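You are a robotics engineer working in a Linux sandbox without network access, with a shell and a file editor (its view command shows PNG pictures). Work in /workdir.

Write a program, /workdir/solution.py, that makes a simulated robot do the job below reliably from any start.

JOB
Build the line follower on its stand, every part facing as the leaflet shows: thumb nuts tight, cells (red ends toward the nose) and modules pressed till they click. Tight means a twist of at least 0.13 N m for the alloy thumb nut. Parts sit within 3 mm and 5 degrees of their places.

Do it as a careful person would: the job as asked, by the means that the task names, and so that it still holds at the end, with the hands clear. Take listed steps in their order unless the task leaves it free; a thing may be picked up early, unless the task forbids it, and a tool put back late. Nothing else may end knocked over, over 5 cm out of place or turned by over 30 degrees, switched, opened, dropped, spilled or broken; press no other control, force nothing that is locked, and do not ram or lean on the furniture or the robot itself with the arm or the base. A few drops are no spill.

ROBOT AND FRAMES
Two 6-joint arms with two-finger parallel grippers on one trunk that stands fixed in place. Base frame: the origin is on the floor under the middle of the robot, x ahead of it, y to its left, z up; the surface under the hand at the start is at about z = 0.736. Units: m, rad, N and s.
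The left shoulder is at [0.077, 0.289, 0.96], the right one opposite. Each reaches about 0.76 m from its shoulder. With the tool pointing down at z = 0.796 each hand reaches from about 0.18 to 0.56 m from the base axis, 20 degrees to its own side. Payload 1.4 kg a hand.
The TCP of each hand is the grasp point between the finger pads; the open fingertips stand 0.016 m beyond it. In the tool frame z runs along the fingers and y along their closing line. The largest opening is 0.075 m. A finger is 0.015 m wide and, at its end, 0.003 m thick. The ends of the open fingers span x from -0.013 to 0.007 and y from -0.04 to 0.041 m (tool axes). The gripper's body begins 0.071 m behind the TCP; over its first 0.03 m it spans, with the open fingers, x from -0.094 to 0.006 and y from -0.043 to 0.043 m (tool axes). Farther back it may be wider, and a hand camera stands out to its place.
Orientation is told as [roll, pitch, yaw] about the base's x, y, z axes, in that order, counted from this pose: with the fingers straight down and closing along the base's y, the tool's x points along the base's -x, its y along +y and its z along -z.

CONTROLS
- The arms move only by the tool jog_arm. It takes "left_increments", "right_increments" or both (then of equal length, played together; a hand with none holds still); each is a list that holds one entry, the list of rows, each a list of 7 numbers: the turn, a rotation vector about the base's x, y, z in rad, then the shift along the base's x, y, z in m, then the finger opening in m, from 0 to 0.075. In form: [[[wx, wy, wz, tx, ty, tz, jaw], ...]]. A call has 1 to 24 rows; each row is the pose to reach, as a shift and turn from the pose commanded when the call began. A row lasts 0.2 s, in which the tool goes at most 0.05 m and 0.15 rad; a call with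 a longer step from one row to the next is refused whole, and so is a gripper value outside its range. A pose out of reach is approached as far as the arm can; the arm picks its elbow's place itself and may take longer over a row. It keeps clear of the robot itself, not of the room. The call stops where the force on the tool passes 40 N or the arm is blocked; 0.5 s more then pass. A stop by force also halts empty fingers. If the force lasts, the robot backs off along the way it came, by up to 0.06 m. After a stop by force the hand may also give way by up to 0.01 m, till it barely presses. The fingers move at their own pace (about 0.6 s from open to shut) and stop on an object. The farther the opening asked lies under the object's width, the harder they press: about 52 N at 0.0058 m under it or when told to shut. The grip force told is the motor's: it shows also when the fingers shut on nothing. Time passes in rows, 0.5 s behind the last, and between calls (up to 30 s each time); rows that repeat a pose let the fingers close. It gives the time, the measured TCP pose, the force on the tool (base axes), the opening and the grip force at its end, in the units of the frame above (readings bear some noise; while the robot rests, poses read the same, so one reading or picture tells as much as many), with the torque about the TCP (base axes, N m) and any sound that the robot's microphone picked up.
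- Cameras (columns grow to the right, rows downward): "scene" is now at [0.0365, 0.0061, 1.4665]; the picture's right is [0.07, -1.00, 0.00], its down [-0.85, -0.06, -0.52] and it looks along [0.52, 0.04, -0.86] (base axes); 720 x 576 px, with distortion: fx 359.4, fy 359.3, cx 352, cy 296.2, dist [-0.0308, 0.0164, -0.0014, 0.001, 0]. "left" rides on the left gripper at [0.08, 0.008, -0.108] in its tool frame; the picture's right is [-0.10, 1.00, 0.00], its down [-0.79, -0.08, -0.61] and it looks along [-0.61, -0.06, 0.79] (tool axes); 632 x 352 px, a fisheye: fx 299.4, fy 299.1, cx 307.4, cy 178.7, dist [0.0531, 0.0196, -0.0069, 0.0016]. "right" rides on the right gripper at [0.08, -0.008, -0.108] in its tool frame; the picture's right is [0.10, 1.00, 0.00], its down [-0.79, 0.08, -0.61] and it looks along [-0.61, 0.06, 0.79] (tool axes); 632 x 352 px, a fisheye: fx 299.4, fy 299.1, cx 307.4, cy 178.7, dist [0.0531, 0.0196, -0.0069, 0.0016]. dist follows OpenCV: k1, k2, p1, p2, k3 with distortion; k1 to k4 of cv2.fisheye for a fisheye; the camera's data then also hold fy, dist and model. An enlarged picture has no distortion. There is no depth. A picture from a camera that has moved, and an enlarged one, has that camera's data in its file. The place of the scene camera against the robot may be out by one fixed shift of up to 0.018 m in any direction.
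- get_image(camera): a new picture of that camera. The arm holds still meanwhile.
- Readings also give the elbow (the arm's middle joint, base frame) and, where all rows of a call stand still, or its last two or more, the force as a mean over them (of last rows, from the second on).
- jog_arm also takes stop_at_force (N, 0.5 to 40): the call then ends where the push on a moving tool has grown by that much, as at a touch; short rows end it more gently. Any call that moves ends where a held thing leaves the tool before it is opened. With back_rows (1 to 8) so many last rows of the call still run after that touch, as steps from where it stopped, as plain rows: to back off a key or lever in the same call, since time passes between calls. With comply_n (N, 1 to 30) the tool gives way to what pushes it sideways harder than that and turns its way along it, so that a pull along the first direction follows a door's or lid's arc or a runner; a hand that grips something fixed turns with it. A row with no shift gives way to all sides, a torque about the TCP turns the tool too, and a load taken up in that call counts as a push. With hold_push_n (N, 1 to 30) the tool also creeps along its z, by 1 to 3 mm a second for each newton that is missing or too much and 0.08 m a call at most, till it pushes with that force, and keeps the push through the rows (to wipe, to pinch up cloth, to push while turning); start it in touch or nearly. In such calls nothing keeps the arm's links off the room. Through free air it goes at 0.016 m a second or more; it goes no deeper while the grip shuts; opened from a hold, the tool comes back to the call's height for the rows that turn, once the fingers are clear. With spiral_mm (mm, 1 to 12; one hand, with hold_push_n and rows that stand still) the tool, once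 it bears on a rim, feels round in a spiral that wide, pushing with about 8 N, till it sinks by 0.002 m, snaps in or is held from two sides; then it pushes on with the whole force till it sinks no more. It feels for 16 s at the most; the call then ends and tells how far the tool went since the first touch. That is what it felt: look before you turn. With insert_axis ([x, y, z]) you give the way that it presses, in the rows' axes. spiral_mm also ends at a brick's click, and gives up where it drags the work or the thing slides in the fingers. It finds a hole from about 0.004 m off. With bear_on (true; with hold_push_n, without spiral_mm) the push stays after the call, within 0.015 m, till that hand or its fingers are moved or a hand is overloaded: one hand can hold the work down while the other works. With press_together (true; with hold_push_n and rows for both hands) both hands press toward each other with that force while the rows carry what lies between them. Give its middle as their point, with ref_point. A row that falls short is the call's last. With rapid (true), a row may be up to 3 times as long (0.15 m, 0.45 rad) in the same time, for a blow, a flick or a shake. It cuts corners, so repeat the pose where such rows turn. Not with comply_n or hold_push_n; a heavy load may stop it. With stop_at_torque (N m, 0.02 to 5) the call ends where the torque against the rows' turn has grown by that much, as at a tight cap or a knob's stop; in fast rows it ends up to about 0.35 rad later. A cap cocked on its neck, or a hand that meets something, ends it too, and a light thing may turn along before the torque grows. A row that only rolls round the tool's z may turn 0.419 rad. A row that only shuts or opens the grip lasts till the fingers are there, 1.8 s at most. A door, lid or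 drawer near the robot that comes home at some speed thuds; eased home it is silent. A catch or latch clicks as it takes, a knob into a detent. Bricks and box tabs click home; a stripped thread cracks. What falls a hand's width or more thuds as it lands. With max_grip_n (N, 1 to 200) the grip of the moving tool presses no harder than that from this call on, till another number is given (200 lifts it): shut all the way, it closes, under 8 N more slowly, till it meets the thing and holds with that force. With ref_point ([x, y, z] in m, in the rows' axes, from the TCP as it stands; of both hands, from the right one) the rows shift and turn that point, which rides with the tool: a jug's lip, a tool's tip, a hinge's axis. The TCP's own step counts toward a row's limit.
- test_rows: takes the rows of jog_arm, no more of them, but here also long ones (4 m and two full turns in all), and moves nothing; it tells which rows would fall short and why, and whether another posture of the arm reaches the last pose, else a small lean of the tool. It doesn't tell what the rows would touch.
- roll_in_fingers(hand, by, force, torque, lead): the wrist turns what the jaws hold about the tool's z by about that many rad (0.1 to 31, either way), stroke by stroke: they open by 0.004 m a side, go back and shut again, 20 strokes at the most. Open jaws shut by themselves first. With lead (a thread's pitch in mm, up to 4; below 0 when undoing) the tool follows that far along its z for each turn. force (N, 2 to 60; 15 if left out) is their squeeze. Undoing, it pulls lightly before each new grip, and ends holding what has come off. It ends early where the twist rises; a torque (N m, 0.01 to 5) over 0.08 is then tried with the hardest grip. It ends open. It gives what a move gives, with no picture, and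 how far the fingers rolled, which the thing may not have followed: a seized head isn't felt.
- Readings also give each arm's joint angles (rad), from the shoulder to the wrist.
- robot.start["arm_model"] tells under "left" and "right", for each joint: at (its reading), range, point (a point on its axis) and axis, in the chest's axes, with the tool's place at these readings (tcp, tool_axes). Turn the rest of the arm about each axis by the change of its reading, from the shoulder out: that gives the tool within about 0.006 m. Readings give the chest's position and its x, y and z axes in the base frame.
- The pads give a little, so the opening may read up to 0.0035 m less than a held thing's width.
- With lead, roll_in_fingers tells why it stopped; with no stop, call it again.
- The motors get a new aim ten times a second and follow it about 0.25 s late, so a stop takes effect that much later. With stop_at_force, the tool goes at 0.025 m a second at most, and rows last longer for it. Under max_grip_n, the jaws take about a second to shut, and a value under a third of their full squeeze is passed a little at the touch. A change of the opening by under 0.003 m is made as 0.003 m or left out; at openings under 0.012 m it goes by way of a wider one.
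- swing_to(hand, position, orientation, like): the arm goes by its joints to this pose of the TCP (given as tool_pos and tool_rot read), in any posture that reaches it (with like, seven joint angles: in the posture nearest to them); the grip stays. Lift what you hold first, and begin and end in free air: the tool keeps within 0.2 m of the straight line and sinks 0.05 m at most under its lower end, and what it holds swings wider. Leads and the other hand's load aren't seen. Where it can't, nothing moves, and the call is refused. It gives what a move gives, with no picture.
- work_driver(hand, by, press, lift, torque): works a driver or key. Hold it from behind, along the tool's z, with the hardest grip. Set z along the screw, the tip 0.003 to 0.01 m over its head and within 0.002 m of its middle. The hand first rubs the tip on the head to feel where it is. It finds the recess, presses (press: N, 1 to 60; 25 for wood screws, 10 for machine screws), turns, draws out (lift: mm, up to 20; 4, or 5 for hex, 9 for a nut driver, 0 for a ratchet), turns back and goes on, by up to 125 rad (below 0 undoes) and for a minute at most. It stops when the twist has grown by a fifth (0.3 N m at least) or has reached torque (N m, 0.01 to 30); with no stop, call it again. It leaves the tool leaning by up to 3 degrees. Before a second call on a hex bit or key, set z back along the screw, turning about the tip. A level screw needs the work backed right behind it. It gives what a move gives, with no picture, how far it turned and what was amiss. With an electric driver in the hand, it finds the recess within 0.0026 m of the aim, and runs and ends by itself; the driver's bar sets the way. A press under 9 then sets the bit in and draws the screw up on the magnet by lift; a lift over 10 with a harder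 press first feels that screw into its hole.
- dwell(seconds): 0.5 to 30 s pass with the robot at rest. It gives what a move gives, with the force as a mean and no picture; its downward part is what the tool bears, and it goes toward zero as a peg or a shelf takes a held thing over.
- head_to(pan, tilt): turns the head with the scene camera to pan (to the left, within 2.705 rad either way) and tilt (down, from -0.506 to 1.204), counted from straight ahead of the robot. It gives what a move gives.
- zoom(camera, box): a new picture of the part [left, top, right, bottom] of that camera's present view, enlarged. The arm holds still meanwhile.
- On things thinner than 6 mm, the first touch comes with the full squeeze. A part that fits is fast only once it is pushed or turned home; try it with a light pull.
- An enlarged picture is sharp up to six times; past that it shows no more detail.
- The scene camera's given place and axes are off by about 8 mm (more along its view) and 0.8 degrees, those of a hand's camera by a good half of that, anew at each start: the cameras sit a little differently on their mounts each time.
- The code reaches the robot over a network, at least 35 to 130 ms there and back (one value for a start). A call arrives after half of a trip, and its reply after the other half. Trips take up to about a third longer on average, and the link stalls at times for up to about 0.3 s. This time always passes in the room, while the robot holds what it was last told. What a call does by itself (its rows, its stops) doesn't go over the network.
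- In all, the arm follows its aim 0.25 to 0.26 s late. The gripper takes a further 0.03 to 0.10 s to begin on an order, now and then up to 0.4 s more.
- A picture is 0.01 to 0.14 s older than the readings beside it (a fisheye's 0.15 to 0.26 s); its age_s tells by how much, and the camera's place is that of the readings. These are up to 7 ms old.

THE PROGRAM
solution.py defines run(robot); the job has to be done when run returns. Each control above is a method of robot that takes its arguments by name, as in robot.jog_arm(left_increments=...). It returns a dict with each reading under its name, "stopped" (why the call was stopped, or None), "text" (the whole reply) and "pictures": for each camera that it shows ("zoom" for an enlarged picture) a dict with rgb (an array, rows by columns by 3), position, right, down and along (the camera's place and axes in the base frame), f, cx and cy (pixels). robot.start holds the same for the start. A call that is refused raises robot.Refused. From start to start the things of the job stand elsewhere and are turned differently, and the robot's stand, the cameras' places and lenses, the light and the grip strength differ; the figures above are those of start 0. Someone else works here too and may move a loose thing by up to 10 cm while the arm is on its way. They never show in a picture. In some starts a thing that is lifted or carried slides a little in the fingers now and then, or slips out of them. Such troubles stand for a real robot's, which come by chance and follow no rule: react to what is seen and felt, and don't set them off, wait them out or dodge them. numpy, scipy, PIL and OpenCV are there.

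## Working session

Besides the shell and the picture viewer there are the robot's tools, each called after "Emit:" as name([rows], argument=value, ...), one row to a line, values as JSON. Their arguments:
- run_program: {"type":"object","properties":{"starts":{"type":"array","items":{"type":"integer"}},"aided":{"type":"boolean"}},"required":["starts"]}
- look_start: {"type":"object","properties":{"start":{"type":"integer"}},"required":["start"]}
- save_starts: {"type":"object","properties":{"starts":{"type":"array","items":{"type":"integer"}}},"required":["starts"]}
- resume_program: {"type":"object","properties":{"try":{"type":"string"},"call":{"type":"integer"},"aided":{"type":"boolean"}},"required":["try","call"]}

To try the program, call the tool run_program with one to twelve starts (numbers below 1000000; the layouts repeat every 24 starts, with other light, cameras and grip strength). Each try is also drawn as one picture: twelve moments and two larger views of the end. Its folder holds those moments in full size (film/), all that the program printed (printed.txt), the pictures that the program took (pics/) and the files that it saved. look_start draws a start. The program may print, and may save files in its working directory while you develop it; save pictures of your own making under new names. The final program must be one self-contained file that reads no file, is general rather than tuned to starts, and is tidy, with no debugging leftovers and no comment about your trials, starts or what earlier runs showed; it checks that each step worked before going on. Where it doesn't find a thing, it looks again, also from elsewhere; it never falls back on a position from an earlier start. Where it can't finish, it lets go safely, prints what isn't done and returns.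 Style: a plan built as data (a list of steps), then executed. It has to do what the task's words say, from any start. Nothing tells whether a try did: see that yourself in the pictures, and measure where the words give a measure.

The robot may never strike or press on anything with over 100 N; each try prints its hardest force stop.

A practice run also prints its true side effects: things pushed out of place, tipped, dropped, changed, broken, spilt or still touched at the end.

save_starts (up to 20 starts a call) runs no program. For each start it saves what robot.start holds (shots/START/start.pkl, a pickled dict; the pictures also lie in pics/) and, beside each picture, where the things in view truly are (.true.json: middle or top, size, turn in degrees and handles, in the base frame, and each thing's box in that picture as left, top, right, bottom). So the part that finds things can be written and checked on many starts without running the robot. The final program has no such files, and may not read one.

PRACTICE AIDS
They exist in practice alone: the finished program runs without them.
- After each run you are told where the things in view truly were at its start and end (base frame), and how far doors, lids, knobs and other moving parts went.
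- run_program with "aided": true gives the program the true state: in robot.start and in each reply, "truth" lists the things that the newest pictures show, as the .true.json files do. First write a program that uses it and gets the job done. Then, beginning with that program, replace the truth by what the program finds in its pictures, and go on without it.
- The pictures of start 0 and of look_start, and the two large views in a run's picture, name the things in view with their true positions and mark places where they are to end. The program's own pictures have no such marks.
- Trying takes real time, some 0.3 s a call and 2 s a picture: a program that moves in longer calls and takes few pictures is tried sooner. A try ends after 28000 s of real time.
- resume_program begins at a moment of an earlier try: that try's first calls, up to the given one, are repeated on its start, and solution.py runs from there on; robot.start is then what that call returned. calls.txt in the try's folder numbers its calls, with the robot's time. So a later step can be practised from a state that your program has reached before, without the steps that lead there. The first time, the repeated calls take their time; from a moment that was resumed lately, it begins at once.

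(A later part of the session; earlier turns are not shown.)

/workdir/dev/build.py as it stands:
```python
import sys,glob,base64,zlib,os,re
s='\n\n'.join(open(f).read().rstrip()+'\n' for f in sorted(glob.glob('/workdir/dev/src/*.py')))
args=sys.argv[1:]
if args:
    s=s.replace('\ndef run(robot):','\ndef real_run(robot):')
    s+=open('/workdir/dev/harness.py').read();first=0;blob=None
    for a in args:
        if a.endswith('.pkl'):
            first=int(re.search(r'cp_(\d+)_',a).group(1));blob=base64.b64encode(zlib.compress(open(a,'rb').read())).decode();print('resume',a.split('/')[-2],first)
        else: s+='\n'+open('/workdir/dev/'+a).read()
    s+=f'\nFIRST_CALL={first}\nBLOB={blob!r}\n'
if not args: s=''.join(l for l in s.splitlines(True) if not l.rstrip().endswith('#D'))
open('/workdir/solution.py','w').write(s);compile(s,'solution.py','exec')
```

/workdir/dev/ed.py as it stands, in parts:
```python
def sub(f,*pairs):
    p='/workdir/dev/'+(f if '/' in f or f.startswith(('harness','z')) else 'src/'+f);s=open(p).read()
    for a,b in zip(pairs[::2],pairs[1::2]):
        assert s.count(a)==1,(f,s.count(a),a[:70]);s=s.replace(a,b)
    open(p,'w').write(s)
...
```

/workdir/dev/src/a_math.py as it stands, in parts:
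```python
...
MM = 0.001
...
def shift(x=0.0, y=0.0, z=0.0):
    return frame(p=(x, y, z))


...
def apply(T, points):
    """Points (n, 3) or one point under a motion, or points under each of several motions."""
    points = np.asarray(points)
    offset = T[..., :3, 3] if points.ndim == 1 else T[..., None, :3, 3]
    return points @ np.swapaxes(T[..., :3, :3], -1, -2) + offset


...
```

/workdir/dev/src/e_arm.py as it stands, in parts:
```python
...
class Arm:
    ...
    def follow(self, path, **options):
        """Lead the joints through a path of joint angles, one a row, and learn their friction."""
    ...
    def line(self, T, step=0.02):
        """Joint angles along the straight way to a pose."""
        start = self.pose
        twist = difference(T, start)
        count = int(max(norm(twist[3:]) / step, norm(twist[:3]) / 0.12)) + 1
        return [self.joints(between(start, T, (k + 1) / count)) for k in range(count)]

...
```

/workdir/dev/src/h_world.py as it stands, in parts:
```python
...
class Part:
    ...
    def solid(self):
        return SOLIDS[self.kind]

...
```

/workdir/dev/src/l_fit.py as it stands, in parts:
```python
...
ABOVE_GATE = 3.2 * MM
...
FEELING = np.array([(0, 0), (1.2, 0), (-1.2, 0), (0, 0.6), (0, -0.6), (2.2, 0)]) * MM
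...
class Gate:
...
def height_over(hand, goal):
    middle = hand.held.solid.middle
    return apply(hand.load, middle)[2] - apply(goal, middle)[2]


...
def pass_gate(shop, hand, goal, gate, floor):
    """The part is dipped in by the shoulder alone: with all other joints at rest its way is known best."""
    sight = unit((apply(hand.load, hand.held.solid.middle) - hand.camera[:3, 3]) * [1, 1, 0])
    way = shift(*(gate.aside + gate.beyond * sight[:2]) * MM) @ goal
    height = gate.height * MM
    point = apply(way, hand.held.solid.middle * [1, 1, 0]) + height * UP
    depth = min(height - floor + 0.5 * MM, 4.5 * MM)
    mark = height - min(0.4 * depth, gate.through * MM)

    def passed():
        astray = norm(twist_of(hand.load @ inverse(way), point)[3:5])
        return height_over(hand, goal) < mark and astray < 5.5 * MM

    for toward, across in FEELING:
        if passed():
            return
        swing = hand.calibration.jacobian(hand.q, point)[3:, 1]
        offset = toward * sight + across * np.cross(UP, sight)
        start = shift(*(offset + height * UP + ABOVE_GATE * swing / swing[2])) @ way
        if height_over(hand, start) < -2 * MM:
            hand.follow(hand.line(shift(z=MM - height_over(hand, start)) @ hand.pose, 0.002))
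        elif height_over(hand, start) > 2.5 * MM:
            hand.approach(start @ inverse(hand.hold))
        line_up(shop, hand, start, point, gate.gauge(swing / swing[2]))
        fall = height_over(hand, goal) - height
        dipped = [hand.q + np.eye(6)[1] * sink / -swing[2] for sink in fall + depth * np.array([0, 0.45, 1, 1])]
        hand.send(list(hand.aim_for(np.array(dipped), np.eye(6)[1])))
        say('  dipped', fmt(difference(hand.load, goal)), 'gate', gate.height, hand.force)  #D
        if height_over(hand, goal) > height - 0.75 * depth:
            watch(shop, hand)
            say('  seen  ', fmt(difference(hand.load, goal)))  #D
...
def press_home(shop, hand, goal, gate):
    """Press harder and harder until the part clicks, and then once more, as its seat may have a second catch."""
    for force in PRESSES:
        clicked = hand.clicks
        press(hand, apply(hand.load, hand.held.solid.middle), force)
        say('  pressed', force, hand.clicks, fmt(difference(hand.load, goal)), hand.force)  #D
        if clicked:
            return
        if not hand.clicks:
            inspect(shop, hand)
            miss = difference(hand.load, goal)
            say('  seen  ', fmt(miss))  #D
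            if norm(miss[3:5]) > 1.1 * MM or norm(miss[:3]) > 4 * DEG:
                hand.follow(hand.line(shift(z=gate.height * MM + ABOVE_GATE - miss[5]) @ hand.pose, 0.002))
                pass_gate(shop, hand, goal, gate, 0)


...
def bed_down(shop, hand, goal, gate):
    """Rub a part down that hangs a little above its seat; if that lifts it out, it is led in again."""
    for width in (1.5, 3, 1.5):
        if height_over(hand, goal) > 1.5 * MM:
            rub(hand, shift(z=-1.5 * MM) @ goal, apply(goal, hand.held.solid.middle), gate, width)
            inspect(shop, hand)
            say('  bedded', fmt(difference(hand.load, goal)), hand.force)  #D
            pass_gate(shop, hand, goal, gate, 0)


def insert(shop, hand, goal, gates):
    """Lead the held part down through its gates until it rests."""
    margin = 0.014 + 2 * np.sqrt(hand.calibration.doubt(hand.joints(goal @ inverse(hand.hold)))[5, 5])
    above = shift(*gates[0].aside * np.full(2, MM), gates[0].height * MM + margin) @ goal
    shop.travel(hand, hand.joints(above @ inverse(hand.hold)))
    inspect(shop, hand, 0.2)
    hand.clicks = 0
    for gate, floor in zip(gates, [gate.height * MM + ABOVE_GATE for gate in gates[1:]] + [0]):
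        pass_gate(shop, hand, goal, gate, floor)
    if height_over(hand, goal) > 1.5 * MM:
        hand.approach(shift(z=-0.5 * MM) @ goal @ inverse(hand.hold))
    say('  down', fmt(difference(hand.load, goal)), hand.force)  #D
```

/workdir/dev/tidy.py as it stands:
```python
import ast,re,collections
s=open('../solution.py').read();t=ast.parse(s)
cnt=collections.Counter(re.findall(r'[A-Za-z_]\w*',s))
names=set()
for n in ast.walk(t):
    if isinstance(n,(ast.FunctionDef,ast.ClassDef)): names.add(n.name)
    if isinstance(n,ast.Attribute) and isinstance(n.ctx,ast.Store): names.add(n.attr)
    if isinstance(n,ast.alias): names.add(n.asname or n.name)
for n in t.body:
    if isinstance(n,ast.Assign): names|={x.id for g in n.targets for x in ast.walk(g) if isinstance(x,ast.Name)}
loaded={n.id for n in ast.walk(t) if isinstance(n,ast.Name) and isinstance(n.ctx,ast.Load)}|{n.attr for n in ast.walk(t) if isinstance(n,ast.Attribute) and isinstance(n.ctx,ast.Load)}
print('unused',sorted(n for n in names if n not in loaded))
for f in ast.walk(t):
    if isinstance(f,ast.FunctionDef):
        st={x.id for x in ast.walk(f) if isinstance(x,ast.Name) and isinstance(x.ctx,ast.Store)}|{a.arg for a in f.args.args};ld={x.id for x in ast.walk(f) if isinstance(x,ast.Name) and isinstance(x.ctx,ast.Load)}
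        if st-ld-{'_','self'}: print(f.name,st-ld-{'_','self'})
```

```bash
cd /workdir/dev; cat src/n_plan.py
```

```text
# ----------------------------------------------------------------------------
# The plan, in the order of the leaflet, and its execution
# ----------------------------------------------------------------------------


@dataclass(frozen=True)
class Step:
    """A part, its seat (mm and degrees) on the chassis or on an earlier step's part, the gates on its way,
    how it is made fast, and the earlier steps whose parts it clamps."""
    name: str
    kind: str
    base: "Step | None"
    seat: tuple
    gates: tuple
    fastening: str = "none"
    clamps: tuple = ()


NEAR_BED, FAR_BED = ((Gate(26, (2, 1.5), (2, 2, 2), (0, 3 * side), beyond=0),
                      Gate(7.5, (0.8, 0.5), (1, 3, 1), (0, -0.4 * side), beyond=0, wall=(0, -side))) for side in SIDES)
BAR_POSTS = (Gate(17.2, (0.6, 0.6), (1.5, 1.5, 1.5), beyond=1), Gate(6, (0.6, 1), (1.5, 1.5, 1.5), beyond=1))
STUD = (Gate(6.5, (0.55, 0.55), (2, 2, 3)),)
CELL_HOLDER = (Gate(15, (0.6, 1.5), (4, 1.5, 1.5), (-0.7, 0)),
               Gate(9.4, (0.4, 0.9), (4, 1, 1), (0.2, 0), 0.8, benefit=0.7))
TWO_STUDS = (Gate(14, (0.7, 0.7), (1.5, 0.8, 0.45)),)
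SOCKET = (Gate(4, (0.45, 0.7), (1.2, 1.2, 1.2), through=0.7, benefit=0.25),)

DECK = Step("upper deck", "deck", None, (12, 0, 54, 0), TWO_STUDS)
DRIVE = (
    Step("near drive unit", "drive unit", None, (114, -8.4, 36.5, 0), NEAR_BED),
    Step("far drive unit", "drive unit", None, (114, 8.4, 36.5, 180), FAR_BED),
    Step("clamp bar", "clamp bar", None, (114, 0, 48.8, 0), BAR_POSTS),
)
PLAN = [
    *DRIVE,
    Step("nut on the clamp bar", "thumb nut", None, (114, 0, 54.8, 0), STUD, "screw", DRIVE),
    Step("far cell", "cell", None, (12.25, 17.5, 35, 0), CELL_HOLDER, "click"),
    Step("near cell", "cell", None, (12.25, -17.5, 35, 0), CELL_HOLDER, "click"),
    DECK,
    Step("front nut on the deck", "thumb nut", None, (-48, 0, 57, 0), STUD, "screw", (DECK,)),
    Step("rear nut on the deck", "thumb nut", None, (72, 0, 57, 0), STUD, "screw", (DECK,)),
    Step("buzzer", "buzzer", DECK, (-31, 0, 5.5, 0), SOCKET, "click"),
    Step("driver", "driver", DECK, (-2, 0, 5.5, 0), SOCKET, "click"),
    Step("controller", "controller", DECK, (29, 0, 5.5, 0), SOCKET, "click"),
    Step("range sensor", "range sensor", None, (-78.1, 0, 26.5, 0), SOCKET, "click"),
    Step("far line sensor", "line sensor", None, (-114.1, 29, 26.5, 0), SOCKET, "click"),
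    Step("near line sensor", "line sensor", None, (-114.1, -29, 26.5, 0), SOCKET, "click"),
]
TRIES = 12


def fitted_in(shop, step):
    return next((part for part in shop.parts if part.fitted == step.name), None)


def seat_of(shop, step):
    seat = frame(rot_z(step.seat[3] * DEG), np.array(step.seat[:3]) * MM)
    if step.base is None:
        return seat
    base = fitted_in(shop, step.base)
    return (base.pose if base else seat_of(shop, step.base)) @ seat


def bring_forward(shop):
    """Parts that the growing robot would put out of reach are first laid in front of it."""
    for part in [part for part in shop.parts if not part.on_rest and part.middle[1] > 0]:
        last = max(k for k, step in enumerate(PLAN) if step.kind == part.kind)
        now, later = (Journey(shop, part, seat_of(shop, PLAN[last])) for _ in range(2))
        later.terrain = Terrain([(SOLIDS[step.kind], seat_of(shop, step)) for step in PLAN[:last]], now.terrain)
        if abs(part.middle[0]) < 0.22 and not later.any_start().cost < now.any_start().cost + 1:
            hand = pick_up(shop, now)
            pose, _, opening = now.next_stop(hand, aside=True)
            put_down(shop, hand, pose, opening)


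def fetch(shop, step, seat):
    """Take up a part for a seat, with stops for a new grip if need be.

    A nut is always stood upright first, as only then is it known how deep it sits in the fingers.
    Gives the hand, the part's pose in the seat and how far the fingers may open there.
    """
    journeys = [Journey(shop, part, seat) for part in shop.parts if part.kind == step.kind and not part.fitted]
    if not journeys:
        raise Trouble(f"no {step.kind} is to be found")
    journey = min(journeys, key=lambda journey: (not journey.part.on_chassis, journey.best_start().cost))
    for _ in range(6):
        hand = pick_up(shop, journey)
        pose, arrived, opening = journey.next_stop(hand, step.kind == "thumb nut" and journey.part.pose[2, 2] < 0.9)
        if arrived:
            return hand, pose, opening
        put_down(shop, hand, pose, opening)
    raise Trouble(f"the {step.kind} cannot be turned the right way up")


def sits(shop, hand, part, pose):
    """Whether a part is seen in its seat, from where the hand is or else from two other places."""
    cameras = []
    for turn in range(3):
        hand = shop.go_and_see(part.middle, 0.5, cameras) if turn else hand
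        cameras.append(hand.camera[:3, 3])
        if locate(shop, hand, part, [pose, part.pose, *overturned(part.kind, pose)], pose):
            level = nearest_likeness(part.kind, pose, part.pose)
            miss = twist_of(part.pose @ inverse(level), part.middle)
            if norm(miss[3:]) < 2.8 * MM and norm(miss[:3]) < 4.8 * DEG:
                part.pose = motion(miss * [0, 0, 1, 1, 1, 0], part.middle) @ level
                return True
    return False


def screw_down(shop, step, nut, seat):
    """Tighten a nut, and see anew how the clamped parts sit, as they may have shifted within their play."""
    hand = Spanner(shop, nut, seat).tighten()
    if not sits(shop, hand, nut, nearest_likeness(nut.kind, seat, nut.pose)):
        raise Trouble("the thumb nut is not all the way down")
    shop.go_and_see(np.mean([fitted_in(shop, clamped).middle for clamped in step.clamps], axis=0), 0)
    for clamped in step.clamps:
        part = fitted_in(shop, clamped)
        if not sits(shop, shop.working, part, nearest_likeness(part.kind, seat_of(shop, clamped), part.pose)):
            print(f"The {clamped.name} is clamped, but is not seen to sit right.")


def carry_out(shop, step):
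    """Bring a part to its seat, make it fast and see that it sits."""
    seat, part = seat_of(shop, step), fitted_in(shop, step)
    if part is None:
        hand, pose, opening = fetch(shop, step, seat)
        checkpoint('held', shop)  #D
        hand.held.thread = THREAD * (step.fastening == "screw")
        pose = shift(z=hand.held.thread) @ pose
        insert(shop, hand, pose, step.gates)
        if step.fastening == "click":
            press_home(shop, hand, pose, step.gates[-1])
        else:
            bed_down(shop, hand, pose, step.gates[-1])
        part = let_go(shop, hand, opening)
        part.on_chassis = True
        withdraw(hand)
        if step.fastening == "click" and not hand.clicks:
            hand = press_from_above(shop, part, pose)
        if not sits(shop, hand, part, pose):
            if step.fastening != "click":
                raise Trouble(f"the {step.kind} does not sit right")
            print(f"The {step.name} has clicked, but is not seen to sit right.")
            part.pose = pose
        part.fitted = step.name
    if step.fastening == "screw":
        screw_down(shop, step, part, seat)


def recover(shop):
    """After a trouble, get both hands empty and clear."""
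    for hand in shop.hands:
        if hand.held and hand.empty:
            lose(shop, hand.give_up())
        elif hand.held:
            pose, _, opening = Journey(shop, hand.held, hand.load).next_stop(hand, aside=True)
            put_down(shop, hand, pose, opening)
        elif hand.gap > hand.jaw + 0.002:
            hand.grip(min(hand.gap + 0.008, OPEN))
        way = shop.way_up(hand, hand.q, shop.terrain())[1:]
        if way and hand is shop.working:
            hand.follow(way)


def attempt(shop, action):
    """Try an action again and again, with things put in order after each trouble; gives the last trouble if all fail.

    A hand that was held up has learnt a false friction, which is forgotten, and it shuns that pose from then on.
    """
    trouble, frictions = None, {hand: hand.friction.values for hand in shop.hands}
    for _ in range(TRIES):
        try:
            if trouble:
                recover(shop)
                search(shop)
            return action(shop)
        except (Trouble, shop.robot.Refused, ValueError, IndexError, cv2.error) as error:
            say('TROUBLE', error if isinstance(error, Trouble) else traceback.format_exc()[-700:], show=True)  #D
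            trouble, hand = error, shop.working
            if hand:
                hand.friction.values, hand.mishaps = frictions[hand], (*hand.mishaps, hand.pose)
    return trouble


def learn_mounts(shop):
    for hand in shop.hands:
        hand.learn_mount()


def find_parts(shop):
    search(shop, [(hand, np.array([-x * hand.side, y, 0])) for hand in shop.hands[::-1]
                  for x, y in ((0.12, -0.08), (0.38, -0.12), (0.25, 0.07))])


def stand_clear(shop):
    recover(shop)
    for hand in sorted(shop.hands, key=lambda hand: hand is not shop.working):
        shop.travel(hand, shop.folded(hand))


def run(robot):
    try:
        shop, steps = Workshop(robot), list(PLAN)
    except (Trouble, robot.Refused) as trouble:
        print(f"Nothing is done, because {trouble}.")
        return
    trouble = attempt(shop, learn_mounts) or attempt(shop, find_parts)
    checkpoint('ready', shop)  #D
    if not trouble:
        attempt(shop, bring_forward)
    while steps and not trouble:
        say('=== STEP', len(PLAN) - len(steps), steps[0].name)  #D
        trouble = attempt(shop, partial(carry_out, step=steps[0]))
        checkpoint(f'after{len(PLAN) - len(steps)}', shop)  #D
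        steps = steps if trouble else steps[1:]
    if steps:
        print(f"Stopped because {trouble}. Not done: {', '.join(step.name for step in steps)}.")
    if attempt(shop, stand_clear):
        print("Not done: the hands could not be drawn back.")
```

```bash
cd /workdir/dev; grep -n "pass_gate\|bed_down\|press_home\|insert(" src/*.py; sed -n '/^def pass_gate/,/^def press(/p' src/l_fit.py | grep -n '#D'
```

```text
src/l_fit.py:71:def pass_gate(shop, hand, goal, gate, floor):
src/l_fit.py:116:def press_home(shop, hand, goal, gate):
src/l_fit.py:130:                pass_gate(shop, hand, goal, gate, 0)
src/l_fit.py:176:def bed_down(shop, hand, goal, gate):
src/l_fit.py:183:            pass_gate(shop, hand, goal, gate, 0)
src/l_fit.py:186:def insert(shop, hand, goal, gates):
src/l_fit.py:194:        pass_gate(shop, hand, goal, gate, floor)
src/n_plan.py:130:        insert(shop, hand, pose, step.gates)
src/n_plan.py:132:            press_home(shop, hand, pose, step.gates[-1])
src/n_plan.py:134:            bed_down(shop, hand, pose, step.gates[-1])
28:        say('  dipped', fmt(difference(hand.load, goal)), 'gate', gate.height, hand.force)  #D
31:            say('  seen  ', fmt(difference(hand.load, goal)))  #D
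36:                say('  rubbed', fmt(difference(hand.load, goal)))  #D
```

```bash
cd /workdir/dev; cp src/l_fit.py /tmp/l_fit_before.py; cat > /tmp/e.py <<'EOF'
import sys; sys.path.insert(0,'/workdir/dev')
from ed import sub
sub('l_fit.py',
'''def pass_gate(shop, hand, goal, gate, floor):
    """The part is dipped in by the shoulder alone: with all other joints at rest its way is known best."""
''','''def pass_gates(shop, hand, goal, gates, floor=0.0):
    """Lead the held part through the last of some gates, and through the others whenever it is above them.

    It is dipped in by the shoulder alone: with all other joints at rest its way is known best.
    """
    *upper, gate = gates
''',
'''    height = gate.height * MM
    point = apply(way''','''    height, ready = gate.height * MM, gate.height * MM + ABOVE_GATE
    point = apply(way''',
'''    for toward, across in FEELING:
        if passed():
''','''    for toward, across in FEELING:
        if not passed() and height_over(hand, goal) < ready - 2 * MM:
            hand.follow(hand.line(shift(z=ready + MM - height_over(hand, goal)) @ hand.pose, 0.002))
        if upper and height_over(hand, goal) > ready + 2.5 * MM:
            pass_gates(shop, hand, goal, upper, ready)
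        if passed():
''',
'''        if height_over(hand, start) < -2 * MM:
            hand.follow(hand.line(shift(z=MM - height_over(hand, start)) @ hand.pose, 0.002))
        elif height_over(hand, start) > 2.5 * MM:
''','''        if height_over(hand, start) > 2.5 * MM:
''',
'def press_home(shop, hand, goal, gate):','def press_home(shop, hand, goal, gates):',
'''shift(z=gate.height * MM + ABOVE_GATE - miss[5]) @ hand.pose, 0.002))
                pass_gate(shop, hand, goal, gate, 0)''','''shift(z=gates[-1].height * MM + ABOVE_GATE - miss[5]) @ hand.pose, 0.002))
                pass_gates(shop, hand, goal, gates)''',
'def bed_down(shop, hand, goal, gate):','def bed_down(shop, hand, goal, gates):',
'apply(goal, hand.held.solid.middle), gate, width)','apply(goal, hand.held.solid.middle), gates[-1], width)',
'''            pass_gate(shop, hand, goal, gate, 0)''','''            pass_gates(shop, hand, goal, gates)''',
'''    for gate, floor in zip(gates, [gate.height * MM + ABOVE_GATE for gate in gates[1:]] + [0]):
        pass_gate(shop, hand, goal, gate, floor)
''','''    pass_gates(shop, hand, goal, gates)
''')
sub('n_plan.py','press_home(shop, hand, pose, step.gates[-1])','press_home(shop, hand, pose, step.gates)','bed_down(shop, hand, pose, step.gates[-1])','bed_down(shop, hand, pose, step.gates)')
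EOF
cat ed.py; python /tmp/e.py; diff /tmp/l_fit_before.py src/l_fit.py; grep -n "pass_gate(" src/*.py z*.py harness.py
```

```text
def sub(f,*pairs):
    p='/workdir/dev/'+(f if '/' in f or f.startswith(('harness','z')) else 'src/'+f);s=open(p).read()
    for a,b in zip(pairs[::2],pairs[1::2]):
        assert s.count(a)==1,(f,s.count(a),a[:70]);s=s.replace(a,b)
    open(p,'w').write(s)
def block(f,a,b,new):
    p='/workdir/dev/src/'+f;s=open(p).read();i=s.index(a);k=s.index(b,i) if b else len(s)
    open(p,'w').write(s[:i]+new+s[k:])
71,72c71,76
< def pass_gate(shop, hand, goal, gate, floor):
<     """The part is dipped in by the shoulder alone: with all other joints at rest its way is known best."""
---
> def pass_gates(shop, hand, goal, gates, floor=0.0):
>     """Lead the held part through the last of some gates, and through the others whenever it is above them.
> 
>     It is dipped in by the shoulder alone: with all other joints at rest its way is known best.
>     """
>     *upper, gate = gates
75c79
<     height = gate.height * MM
---
>     height, ready = gate.height * MM, gate.height * MM + ABOVE_GATE
84a89,92
>         if not passed() and height_over(hand, goal) < ready - 2 * MM:
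>             hand.follow(hand.line(shift(z=ready + MM - height_over(hand, goal)) @ hand.pose, 0.002))
>         if upper and height_over(hand, goal) > ready + 2.5 * MM:
>             pass_gates(shop, hand, goal, upper, ready)
90,92c98
<         if height_over(hand, start) < -2 * MM:
<             hand.follow(hand.line(shift(z=MM - height_over(hand, start)) @ hand.pose, 0.002))
<         elif height_over(hand, start) > 2.5 * MM:
---
>         if height_over(hand, start) > 2.5 * MM:
116c122
< def press_home(shop, hand, goal, gate):
---
> def press_home(shop, hand, goal, gates):
129,130c135,136
<                 hand.follow(hand.line(shift(z=gate.height * MM + ABOVE_GATE - miss[5]) @ hand.pose, 0.002))
<                 pass_gate(shop, hand, goal, gate, 0)
---
>                 hand.follow(hand.line(shift(z=gates[-1].height * MM + ABOVE_GATE - miss[5]) @ hand.pose, 0.002))
>                 pass_gates(shop, hand, goal, gates)
176c182
< def bed_down(shop, hand, goal, gate):
---
> def bed_down(shop, hand, goal, gates):
180c186
<             rub(hand, shift(z=-1.5 * MM) @ goal, apply(goal, hand.held.solid.middle), gate, width)
---
>             rub(hand, shift(z=-1.5 * MM) @ goal, apply(goal, hand.held.solid.middle), gates[-1], width)
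183c189
<             pass_gate(shop, hand, goal, gate, 0)
---
>             pass_gates(shop, hand, goal, gates)
193,194c199
<     for gate, floor in zip(gates, [gate.height * MM + ABOVE_GATE for gate in gates[1:]] + [0]):
<         pass_gate(shop, hand, goal, gate, floor)
---
>     pass_gates(shop, hand, goal, gates)
```

```bash
cd /workdir/dev; python build.py; python tidy.py | head -20; awk 'length>120' ../solution.py | wc -l; grep -nE "say\(|checkpoint|#D|REC\.|open\(|truth" ../solution.py | head; python -m pyflakes ../solution.py 2>&1 | head; wc -l ../solution.py; cp ../solution.py ../final_061.py
```

```text
unused []
0
1991:    One view tells little of its distance, so if it seems to be below its seat, it is in truth that much nearer.
python3.13: No module named pyflakes
3012 ../solution.py
```

Emit:
run_program(starts=[112,113,114,115,116,117,118,119,120,121,122,123])

```text
start 112: the simulator could not run this start; take another

start 113: the simulator could not run this start; take another

start 114: the simulator could not run this start; take another

start 115: the simulator could not run this start; take another

start 116: the simulator could not run this start; take another

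start 117: the simulator could not run this start; take another

start 118: the simulator could not run this start; take another

start 119: the simulator could not run this start; take another

start 120: the simulator could not run this start; take another

start 121: the simulator could not run this start; take another

start 122: the simulator could not run this start; take another

start 123: the simulator could not run this start; take another
```

```bash
cd /workdir; ls runs | tail -5; df -h /workdir /tmp | cat; du -sh runs shots 2>/dev/null; free -g | head -2; time python -c "import solution; print(len(solution.PLAN))"; ls -la solution.py; rm -rf __pycache__
```

```text
061_start119
061_start120
061_start121
061_start122
061_start123
Filesystem      Size  Used Avail Use% Mounted on
/dev/vda        252G   14G   68G  17% /
/dev/vda        252G   14G   68G  17% /
12G	runs
216M	shots
               total        used        free      shared  buff/cache   available
Mem:               3           0           3           0           0           3
15
-rw-r--r-- 1 agent agent 150141 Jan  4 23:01 solution.py
real	0m0.276s
user	0m0.435s
sys	0m0.032s
```

```bash
cd /workdir; for s in 112 117 123; do echo == $s; ls -la runs/061_start$s | head -12; ls runs/061_start$s/pics 2>/dev/null | wc -l; head -c 600 runs/061_start$s/printed.txt 2>/dev/null; tail -3 runs/061_start$s/calls.txt 2>/dev/null | cut -c1-200; done; ls -la final_053.py; ps aux --sort=-rss | head -5 | cut -c1-160
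```

```text
== 112
total 164
drwxr-xr-x   4 agent agent   4096 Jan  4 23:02 .
drwxr-xr-x 151 agent agent   4096 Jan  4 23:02 ..
drwxr-xr-x   2 agent agent   4096 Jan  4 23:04 .link
drwxr-xr-x   2 agent agent   4096 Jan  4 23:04 pics
-rw-r--r--   1 agent agent      0 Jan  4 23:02 printed.txt
-rw-r--r--   1 agent agent 150141 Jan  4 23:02 solution.py
24
== 117
total 164
drwxr-xr-x   4 agent agent   4096 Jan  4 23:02 .
drwxr-xr-x 151 agent agent   4096 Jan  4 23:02 ..
drwxr-xr-x   2 agent agent   4096 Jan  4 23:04 .link
drwxr-xr-x   2 agent agent   4096 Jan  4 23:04 pics
-rw-r--r--   1 agent agent      0 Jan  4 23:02 printed.txt
-rw-r--r--   1 agent agent 150141 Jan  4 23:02 solution.py
28
== 123
total 164
drwxr-xr-x   4 agent agent   4096 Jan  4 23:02 .
drwxr-xr-x 151 agent agent   4096 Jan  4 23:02 ..
drwxr-xr-x   2 agent agent   4096 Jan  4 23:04 .link
drwxr-xr-x   2 agent agent   4096 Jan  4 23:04 pics
-rw-r--r--   1 agent agent      0 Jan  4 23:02 printed.txt
-rw-r--r--   1 agent agent 150141 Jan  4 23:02 solution.py
30
-rw-r--r-- 1 agent agent 147493 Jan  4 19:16 final_053.py
USER       PID %CPU %MEM    VSZ   RSS TTY      STAT START   TIME COMMAND
root         1  0.4  0.3  68584 15524 ?        S<Ll 07:06   3:50 /process_api --firecracker-init --addr 0.0.0.0:2024 --max-ws-buffer-size 32768 --block-local-co
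agent    15788  0.0  0.1   7112  4224 ?        R    23:04   0:00 ps aux --sort=-rss
agent      875  0.0  0.0   6036  3556 ?        Ss   07:06   0:00 bash /dev/fd/3
```

```bash
which bash setsid nohup; ls -la /bin/bash; (nohup bash /tmp/memwatch.sh >/dev/null 2>&1 &); sleep 4; cat /tmp/mem.log
```

```text
/bin/bash
/bin/nohup
23:05:30 avail 3583 oom 1 rss 23 15 4 3 3 3 3 3 3 2 2 1 0 
23:05:33 avail 3582 oom 1 rss 23 15 4 3 3 3 3 3 2 2 2 1 0 which: no setsid in (/usr/local/sbin:/usr/local/bin:/usr/sbin:/usr/bin:/sbin:/bin)
```

Emit:
run_program(starts=[136,137,138,139,140,141])

```text
start 136: the program ran to its end; ended at 1285 s after 688 calls; force stops 0; side effects: none; picture: runs/062_start136/film.png
truly, at the start (base frame, m): drive unit middle [0.615, 0.276, 0.784], turned -102.0 degrees; drive unit middle [0.593, 0.179, 0.784], turned -102.0 degrees; clamp bar middle [0.595, 0.36, 0.766], turned -103.0 degrees; upper deck middle [0.534, -0.308, 0.768], turned -103.0 degrees; lithium cell middle [0.509, 0.324, 0.76], turned 91.0 degrees; line sensor middle [0.611, -0.15, 0.758], turned -175.0 degrees; lithium cell middle [0.505, 0.19, 0.76], turned -103.0 degrees; line sensor middle [0.378, 0.04, 0.746], turned 4.0 degrees; alloy thumb nut middle [0.476, -0.213, 0.757], turned -103.0 degrees; alloy thumb nut middle [0.448, 0.067, 0.757], turned 166.0 degrees; alloy thumb nut middle [0.408, -0.398, 0.757], turned -156.0 degrees; controller board middle [0.403, -0.503, 0.746], turned -85.0 degrees; driver module middle [0.517, -0.458, 0.76], turned -166.0 degrees; buzzer module middle [0.616, -0.364, 0.761], turned 136.0 degrees; range sensor middle [0.355, -0.291, 0.759], turned -19.0 degrees
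truly, at the end (base frame, m): drive unit middle [0.543, -0.149, 0.788], turned 77.0 degrees; drive unit middle [0.464, -0.131, 0.788], turned -103.0 degrees; clamp bar middle [0.503, -0.14, 0.803], turned 76.0 degrees; upper deck middle [0.526, -0.04, 0.81], turned -102.0 degrees; lithium cell middle [0.509, -0.037, 0.786], turned -103.0 degrees; line sensor middle [0.581, 0.076, 0.785], turned -102.0 degrees; lithium cell middle [0.543, -0.044, 0.786], turned -101.0 degrees; line sensor middle [0.525, 0.089, 0.785], turned -103.0 degrees; alloy thumb nut middle [0.504, -0.14, 0.812], turned -150.0 degrees; alloy thumb nut middle [0.539, 0.018, 0.814], turned -93.0 degrees; alloy thumb nut middle [0.513, -0.099, 0.814], turned -57.0 degrees; controller board middle [0.519, -0.068, 0.818], turned -101.0 degrees; driver module middle [0.526, -0.038, 0.82], turned -102.0 degrees; buzzer module middle [0.532, -0.009, 0.82], turned 78.0 degrees; range sensor middle [0.545, 0.047, 0.793], turned -102.0 degrees

start 137: the program ran to its end; ended at 1724 s after 872 calls; force stops 0; side effects: none; picture: runs/062_start137/film.png
truly, at the start (base frame, m): drive unit middle [0.581, 0.223, 0.785], turned -97.0 degrees; drive unit middle [0.569, 0.124, 0.785], turned -97.0 degrees; clamp bar middle [0.554, 0.304, 0.767], turned -97.0 degrees; upper deck middle [0.554, -0.366, 0.769], turned -97.0 degrees; lithium cell middle [0.372, -0.049, 0.75], turned 90.0 degrees; line sensor middle [0.427, -0.254, 0.759], turned -97.0 degrees; lithium cell middle [0.48, 0.127, 0.762], turned -97.0 degrees; line sensor middle [0.324, -0.307, 0.747], turned -129.0 degrees; alloy thumb nut middle [0.644, -0.079, 0.758], turned 74.0 degrees; alloy thumb nut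 middle [0.312, -0.419, 0.746], turned 65.0 degrees; alloy thumb nut middle [0.348, -0.45, 0.758], turned 158.0 degrees; controller board middle [0.388, -0.532, 0.747], turned 70.0 degrees; driver module middle [0.447, -0.489, 0.761], turned -150.0 degrees; buzzer module middle [0.329, -0.282, 0.748], turned -124.0 degrees; range sensor middle [0.493, -0.559, 0.748], turned -68.0 degrees
truly, at the end (base frame, m): drive unit middle [0.549, -0.208, 0.789], turned 83.0 degrees; drive unit middle [0.469, -0.197, 0.789], turned -98.0 degrees; clamp bar middle [0.509, -0.202, 0.804], turned 85.0 degrees; upper deck middle [0.522, -0.102, 0.811], turned -98.0 degrees; lithium cell middle [0.54, -0.103, 0.787], turned -98.0 degrees; line sensor middle [0.568, 0.02, 0.786], turned 82.0 degrees; lithium cell middle [0.505, -0.099, 0.788], turned -97.0 degrees; line sensor middle [0.51, 0.028, 0.786], turned 83.0 degrees; alloy thumb nut middle [0.514, -0.16, 0.815], turned 36.0 degrees; alloy thumb nut middle [0.509, -0.202, 0.813], turned 164.0 degrees; alloy thumb nut middle [0.53, -0.041, 0.815], turned 150.0 degrees; controller board middle [0.517, -0.13, 0.819], turned -97.0 degrees; driver module middle [0.522, -0.1, 0.821], turned -98.0 degrees; buzzer module middle [0.526, -0.071, 0.821], turned -97.0 degrees; range sensor middle [0.534, -0.012, 0.794], turned -97.0 degrees

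start 138: the program ran to its end; ended at 1653 s after 900 calls; force stops 0; side effects: none; picture: runs/062_start138/film.png
truly, at the start (base frame, m): drive unit middle [0.469, 0.491, 0.787], turned -79.0 degrees; drive unit middle [0.488, 0.393, 0.787], turned -79.0 degrees; clamp bar middle [0.417, 0.56, 0.769], turned -79.0 degrees; upper deck middle [0.629, -0.076, 0.771], turned -79.0 degrees; lithium cell middle [0.351, 0.619, 0.751], turned -133.0 degrees; line sensor middle [0.633, 0.134, 0.761], turned -172.0 degrees; lithium cell middle [0.403, 0.368, 0.763], turned -79.0 degrees; line sensor middle [0.621, -0.236, 0.761], turned 69.0 degrees; alloy thumb nut middle [0.487, -0.041, 0.76], turned -87.0 degrees; alloy thumb nut middle [0.43, -0.071, 0.76], turned -68.0 degrees; alloy thumb nut middle [0.677, -0.194, 0.76], turned 18.0 degrees; controller board middle [0.443, -0.281, 0.749], turned -35.0 degrees; driver module middle [0.71, -0.123, 0.763], turned -165.0 degrees; buzzer module middle [0.418, -0.23, 0.751], turned -109.0 degrees; range sensor middle [0.373, 0.022, 0.75], turned 13.0 degrees; robot chassis middle [0.513, 0.177, 0.791], turned -79.0 degrees
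truly, at the end (base frame, m): drive unit middle [0.574, 0.073, 0.791], turned 101.0 degrees; drive unit middle [0.495, 0.057, 0.79], turned -79.0 degrees; clamp bar middle [0.534, 0.065, 0.806], turned -78.0 degrees; upper deck middle [0.514, 0.166, 0.813], turned -79.0 degrees; lithium cell middle [0.498, 0.162, 0.789], turned -79.0 degrees; line sensor middle [0.518, 0.295, 0.788], turned 101.0 degrees; lithium cell middle [0.532, 0.169, 0.789], turned -79.0 degrees; line sensor middle [0.462, 0.283, 0.788], turned 101.0 degrees; alloy thumb nut middle [0.503, 0.224, 0.817], turned 85.0 degrees; alloy thumb nut middle [0.535, 0.065, 0.815], turned 129.0 degrees; alloy thumb nut middle [0.526, 0.107, 0.817], turned 104.0 degrees; controller board middle [0.519, 0.137, 0.821], turned -78.0 degrees; driver module middle [0.514, 0.168, 0.823], turned -79.0 degrees; buzzer module middle [0.508, 0.196, 0.823], turned 101.0 degrees; range sensor middle [0.497, 0.254, 0.796], turned -79.0 degrees

start 139: the program ran to its end; ended at 1466 s after 813 calls; force stops 0; side effects: none; picture: runs/062_start139/film.png
truly, at the start (base frame, m): drive unit middle [0.461, 0.467, 0.784], turned -82.0 degrees; drive unit middle [0.475, 0.368, 0.784], turned -82.0 degrees; clamp bar middle [0.413, 0.538, 0.767], turned -82.0 degrees; upper deck middle [0.59, -0.109, 0.768], turned -82.0 degrees; lithium cell middle [0.372, 0.183, 0.761], turned -124.0 degrees; line sensor middle [0.611, 0.001, 0.759], turned -172.0 degrees; lithium cell middle [0.381, 0.295, 0.761], turned -72.0 degrees; line sensor middle [0.336, 0.063, 0.747], turned 38.0 degrees; alloy thumb nut middle [0.605, 0.05, 0.758], turned -119.0 degrees; alloy thumb nut middle [0.403,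 -0.037, 0.758], turned 5.0 degrees; alloy thumb nut middle [0.659, -0.079, 0.758], turned 143.0 degrees; controller board middle [0.674, -0.179, 0.759], turned -93.0 degrees; driver module middle [0.494, -0.203, 0.761], turned -109.0 degrees; buzzer module middle [0.417, -0.138, 0.761], turned -149.0 degrees; range sensor middle [0.596, -0.289, 0.753], turned -96.0 degrees; robot chassis middle [0.488, 0.15, 0.789], turned -82.0 degrees
truly, at the end (base frame, m): drive unit middle [0.544, 0.043, 0.788], turned 98.0 degrees; drive unit middle [0.463, 0.032, 0.788], turned -82.0 degrees; clamp bar middle [0.503, 0.037, 0.803], turned -83.0 degrees; upper deck middle [0.489, 0.139, 0.81], turned -82.0 degrees; lithium cell middle [0.507, 0.141, 0.787], turned -82.0 degrees; line sensor middle [0.501, 0.267, 0.785], turned -82.0 degrees; lithium cell middle [0.472, 0.136, 0.787], turned -82.0 degrees; line sensor middle [0.444, 0.259, 0.785], turned 99.0 degrees; alloy thumb nut middle [0.503, 0.037, 0.812], turned 138.0 degrees; alloy thumb nut middle [0.481, 0.198, 0.815], turned -63.0 degrees; alloy thumb nut middle [0.497, 0.079, 0.815], turned 177.0 degrees; controller board middle [0.493, 0.11, 0.818], turned -82.0 degrees; driver module middle [0.489, 0.141, 0.82], turned -83.0 degrees; buzzer module middle [0.485, 0.169, 0.82], turned -82.0 degrees; range sensor middle [0.477, 0.227, 0.794], turned -82.0 degrees

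start 140: the program ran to its end; ended at 1518 s after 837 calls; force stops 0; side effects: none; picture: runs/062_start140/film.png
truly, at the start (base frame, m): drive unit middle [0.472, 0.401, 0.775], turned -79.0 degrees; drive unit middle [0.49, 0.303, 0.775], turned -79.0 degrees; clamp bar middle [0.421, 0.47, 0.758], turned -80.0 degrees; upper deck middle [0.625, -0.168, 0.759], turned -80.0 degrees; lithium cell middle [0.338, 0.34, 0.752], turned -139.0 degrees; line sensor middle [0.63, 0.119, 0.75], turned 119.0 degrees; lithium cell middle [0.404, 0.279, 0.752], turned -80.0 degrees; line sensor middle [0.415, -0.251, 0.738], turned -153.0 degrees; alloy thumb nut middle [0.659, 0.024, 0.749], turned 35.0 degrees; alloy thumb nut middle [0.3, -0.251, 0.737], turned 133.0 degrees; alloy thumb nut middle [0.663, -0.384, 0.737], turned 174.0 degrees; controller board middle [0.496, -0.381, 0.738], turned -16.0 degrees; driver module middle [0.514, -0.174, 0.752], turned -180.0 degrees; buzzer module middle [0.687, -0.267, 0.752], turned 170.0 degrees; range sensor middle [0.558, -0.257, 0.751], turned -36.0 degrees; robot chassis middle [0.512, 0.086, 0.78], turned -80.0 degrees
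truly, at the end (base frame, m): drive unit middle [0.574, -0.018, 0.779], turned 100.0 degrees; drive unit middle [0.494, -0.032, 0.779], turned -79.0 degrees; clamp bar middle [0.534, -0.026, 0.794], turned 99.0 degrees; upper deck middle [0.515, 0.075, 0.801], turned -79.0 degrees; lithium cell middle [0.498, 0.072, 0.778], turned -80.0 degrees; line sensor middle [0.52, 0.204, 0.776], turned -80.0 degrees; lithium cell middle [0.532, 0.078, 0.778], turned -79.0 degrees; line sensor middle [0.463, 0.193, 0.776], turned 100.0 degrees; alloy thumb nut middle [0.533, -0.025, 0.803], turned -175.0 degrees; alloy thumb nut middle [0.504, 0.134, 0.806], turned 85.0 degrees; alloy thumb nut middle [0.526, 0.016, 0.806], turned -143.0 degrees; controller board middle [0.519, 0.046, 0.809], turned -79.0 degrees; driver module middle [0.514, 0.077, 0.811], turned -80.0 degrees; buzzer module middle [0.509, 0.106, 0.811], turned -80.0 degrees; range sensor middle [0.498, 0.163, 0.785], turned -79.0 degrees

start 141: the program ran to its end; ended at 1366 s after 759 calls; force stops 0; side effects: none; picture: runs/062_start141/film.png
truly, at the start (base frame, m): drive unit middle [0.456, 0.486, 0.785], turned -78.0 degrees; drive unit middle [0.477, 0.388, 0.785], turned -78.0 degrees; clamp bar middle [0.404, 0.554, 0.768], turned -78.0 degrees; upper deck middle [0.623, -0.08, 0.769], turned -78.0 degrees; lithium cell middle [0.325, 0.255, 0.756], turned 165.0 degrees; line sensor middle [0.478, -0.025, 0.76], turned 161.0 degrees; lithium cell middle [0.568, 0.357, 0.762], turned -62.0 degrees; line sensor middle [0.363, 0.018, 0.748], turned -79.0 degrees; alloy thumb nut middle [0.433, 0.071, 0.759], turned 100.0 degrees; alloy thumb nut middle [0.325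, 0.192, 0.747], turned -2.0 degrees; alloy thumb nut middle [0.575, -0.222, 0.759], turned -170.0 degrees; controller board middle [0.699, -0.125, 0.76], turned -100.0 degrees; driver module middle [0.634, -0.267, 0.75], turned -156.0 degrees; buzzer module middle [0.372, 0.054, 0.75], turned 83.0 degrees; range sensor middle [0.387, -0.072, 0.749], turned -22.0 degrees; robot chassis middle [0.504, 0.172, 0.79], turned -78.0 degrees
truly, at the end (base frame, m): drive unit middle [0.566, 0.069, 0.789], turned 102.0 degrees; drive unit middle [0.487, 0.052, 0.789], turned -78.0 degrees; clamp bar middle [0.526, 0.061, 0.804], turned -78.0 degrees; upper deck middle [0.506, 0.16, 0.811], turned -78.0 degrees; lithium cell middle [0.488, 0.157, 0.788], turned -78.0 degrees; line sensor middle [0.508, 0.29, 0.787], turned 103.0 degrees; lithium cell middle [0.523, 0.164, 0.788], turned -78.0 degrees; line sensor middle [0.451, 0.278, 0.787], turned -78.0 degrees; alloy thumb nut middle [0.493, 0.219, 0.816], turned -109.0 degrees; alloy thumb nut middle [0.526, 0.061, 0.813], turned 5.0 degrees; alloy thumb nut middle [0.518, 0.102, 0.816], turned -103.0 degrees; controller board middle [0.511, 0.132, 0.819], turned -79.0 degrees; driver module middle [0.506, 0.162, 0.821], turned -78.0 degrees; buzzer module middle [0.5, 0.191, 0.822], turned 102.0 degrees; range sensor middle [0.487, 0.249, 0.795], turned -78.0 degrees
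```

```bash
cd /workdir; cat runs/062_start*/printed.txt | head; echo; sort -k3,3n /tmp/mem.log | head -4; echo; sort -k7,7nr /tmp/mem.log | head -4; echo; awk 'NR%40==0' /tmp/mem.log | head -22; tail -1 /tmp/mem.log
```

```text
23:22:52 avail 2006 oom 1 rss 416 341 279 271 269 245 23 21 16 16 16 16 16 
23:22:07 avail 2017 oom 1 rss 417 347 279 271 251 245 23 21 16 16 16 16 16 
23:22:56 avail 2019 oom 1 rss 416 341 279 271 269 245 23 21 16 16 16 16 16 
23:22:49 avail 2031 oom 1 rss 416 339 279 271 261 245 23 21 16 16 16 16 16 

23:22:25 avail 2046 oom 1 rss 420 339 279 271 251 245 23 20 16 16 16 16 16 
23:22:28 avail 2044 oom 1 rss 420 339 279 271 251 245 23 21 16 16 16 16 16 
23:17:14 avail 2227 oom 1 rss 417 279 271 257 210 200 23 21 16 16 16 16 16 
23:17:17 avail 2228 oom 1 rss 417 279 271 257 210 200 23 21 16 16 16 16 16 

23:07:28 avail 3121 oom 1 rss 142 142 141 140 23 19 16 15 15 15 4 4 4 
23:09:30 avail 2428 oom 1 rss 303 258 244 232 199 184 23 20 16 16 16 16 15 
23:11:32 avail 2384 oom 1 rss 273 264 244 244 221 210 23 20 16 16 16 16 15 
23:13:34 avail 2337 oom 1 rss 299 273 267 244 234 221 23 20 16 16 16 16 15 
23:15:34 avail 2333 oom 1 rss 290 279 273 244 234 200 23 21 16 16 16 16 15 
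23:17:35 avail 2341 oom 1 rss 295 279 271 257 210 200 23 21 16 16 16 16 16 
23:19:36 avail 2298 oom 1 rss 295 279 271 257 224 210 23 21 16 16 16 16 16 
23:21:37 avail 2270 oom 1 rss 295 279 271 257 251 245 23 21 16 16 16 16 16 
23:23:38 avail 2237 oom 1 rss 295 279 271 269 257 245 23 21 16 16 16 16 16 
23:25:39 avail 2172 oom 1 rss 339 279 271 269 257 245 23 21 16 16 16 16 16 
23:27:40 avail 2230 oom 1 rss 295 279 271 269 257 245 23 21 16 16 16 16 16 
23:29:40 avail 2171 oom 1 rss 301 295 279 271 269 245 23 21 16 16 16 16 16 
23:31:41 avail 2163 oom 1 rss 301 295 279 271 269 245 23 21 16 16 16 16 16 
23:33:42 avail 2235 oom 1 rss 295 279 271 269 257 245 23 21 16 16 16 16 16 
23:35:43 avail 2231 oom 1 rss 295 279 271 269 257 245 23 21 16 16 16 16 16 
23:37:43 avail 2238 oom 1 rss 295 279 271 269 257 245 23 20 16 16 16 16 16 
23:39:44 avail 2592 oom 1 rss 356 279 269 257 23 19 16 16 16 16 4 4 4 
23:41:45 avail 2860 oom 1 rss 335 269 257 23 18 16 16 16 4 4 4 4 3 
23:43:45 avail 3118 oom 1 rss 295 269 23 17 16 16 4 4 4 3 3 3 3 
23:45:46 avail 3341 oom 1 rss 295 23 16 16 4 4 3 3 3 3 3 2 1 
23:47:16 avail 3588 oom 1 rss 23 15 4 3 3 3 3 2 1 0 0 0 0 
```

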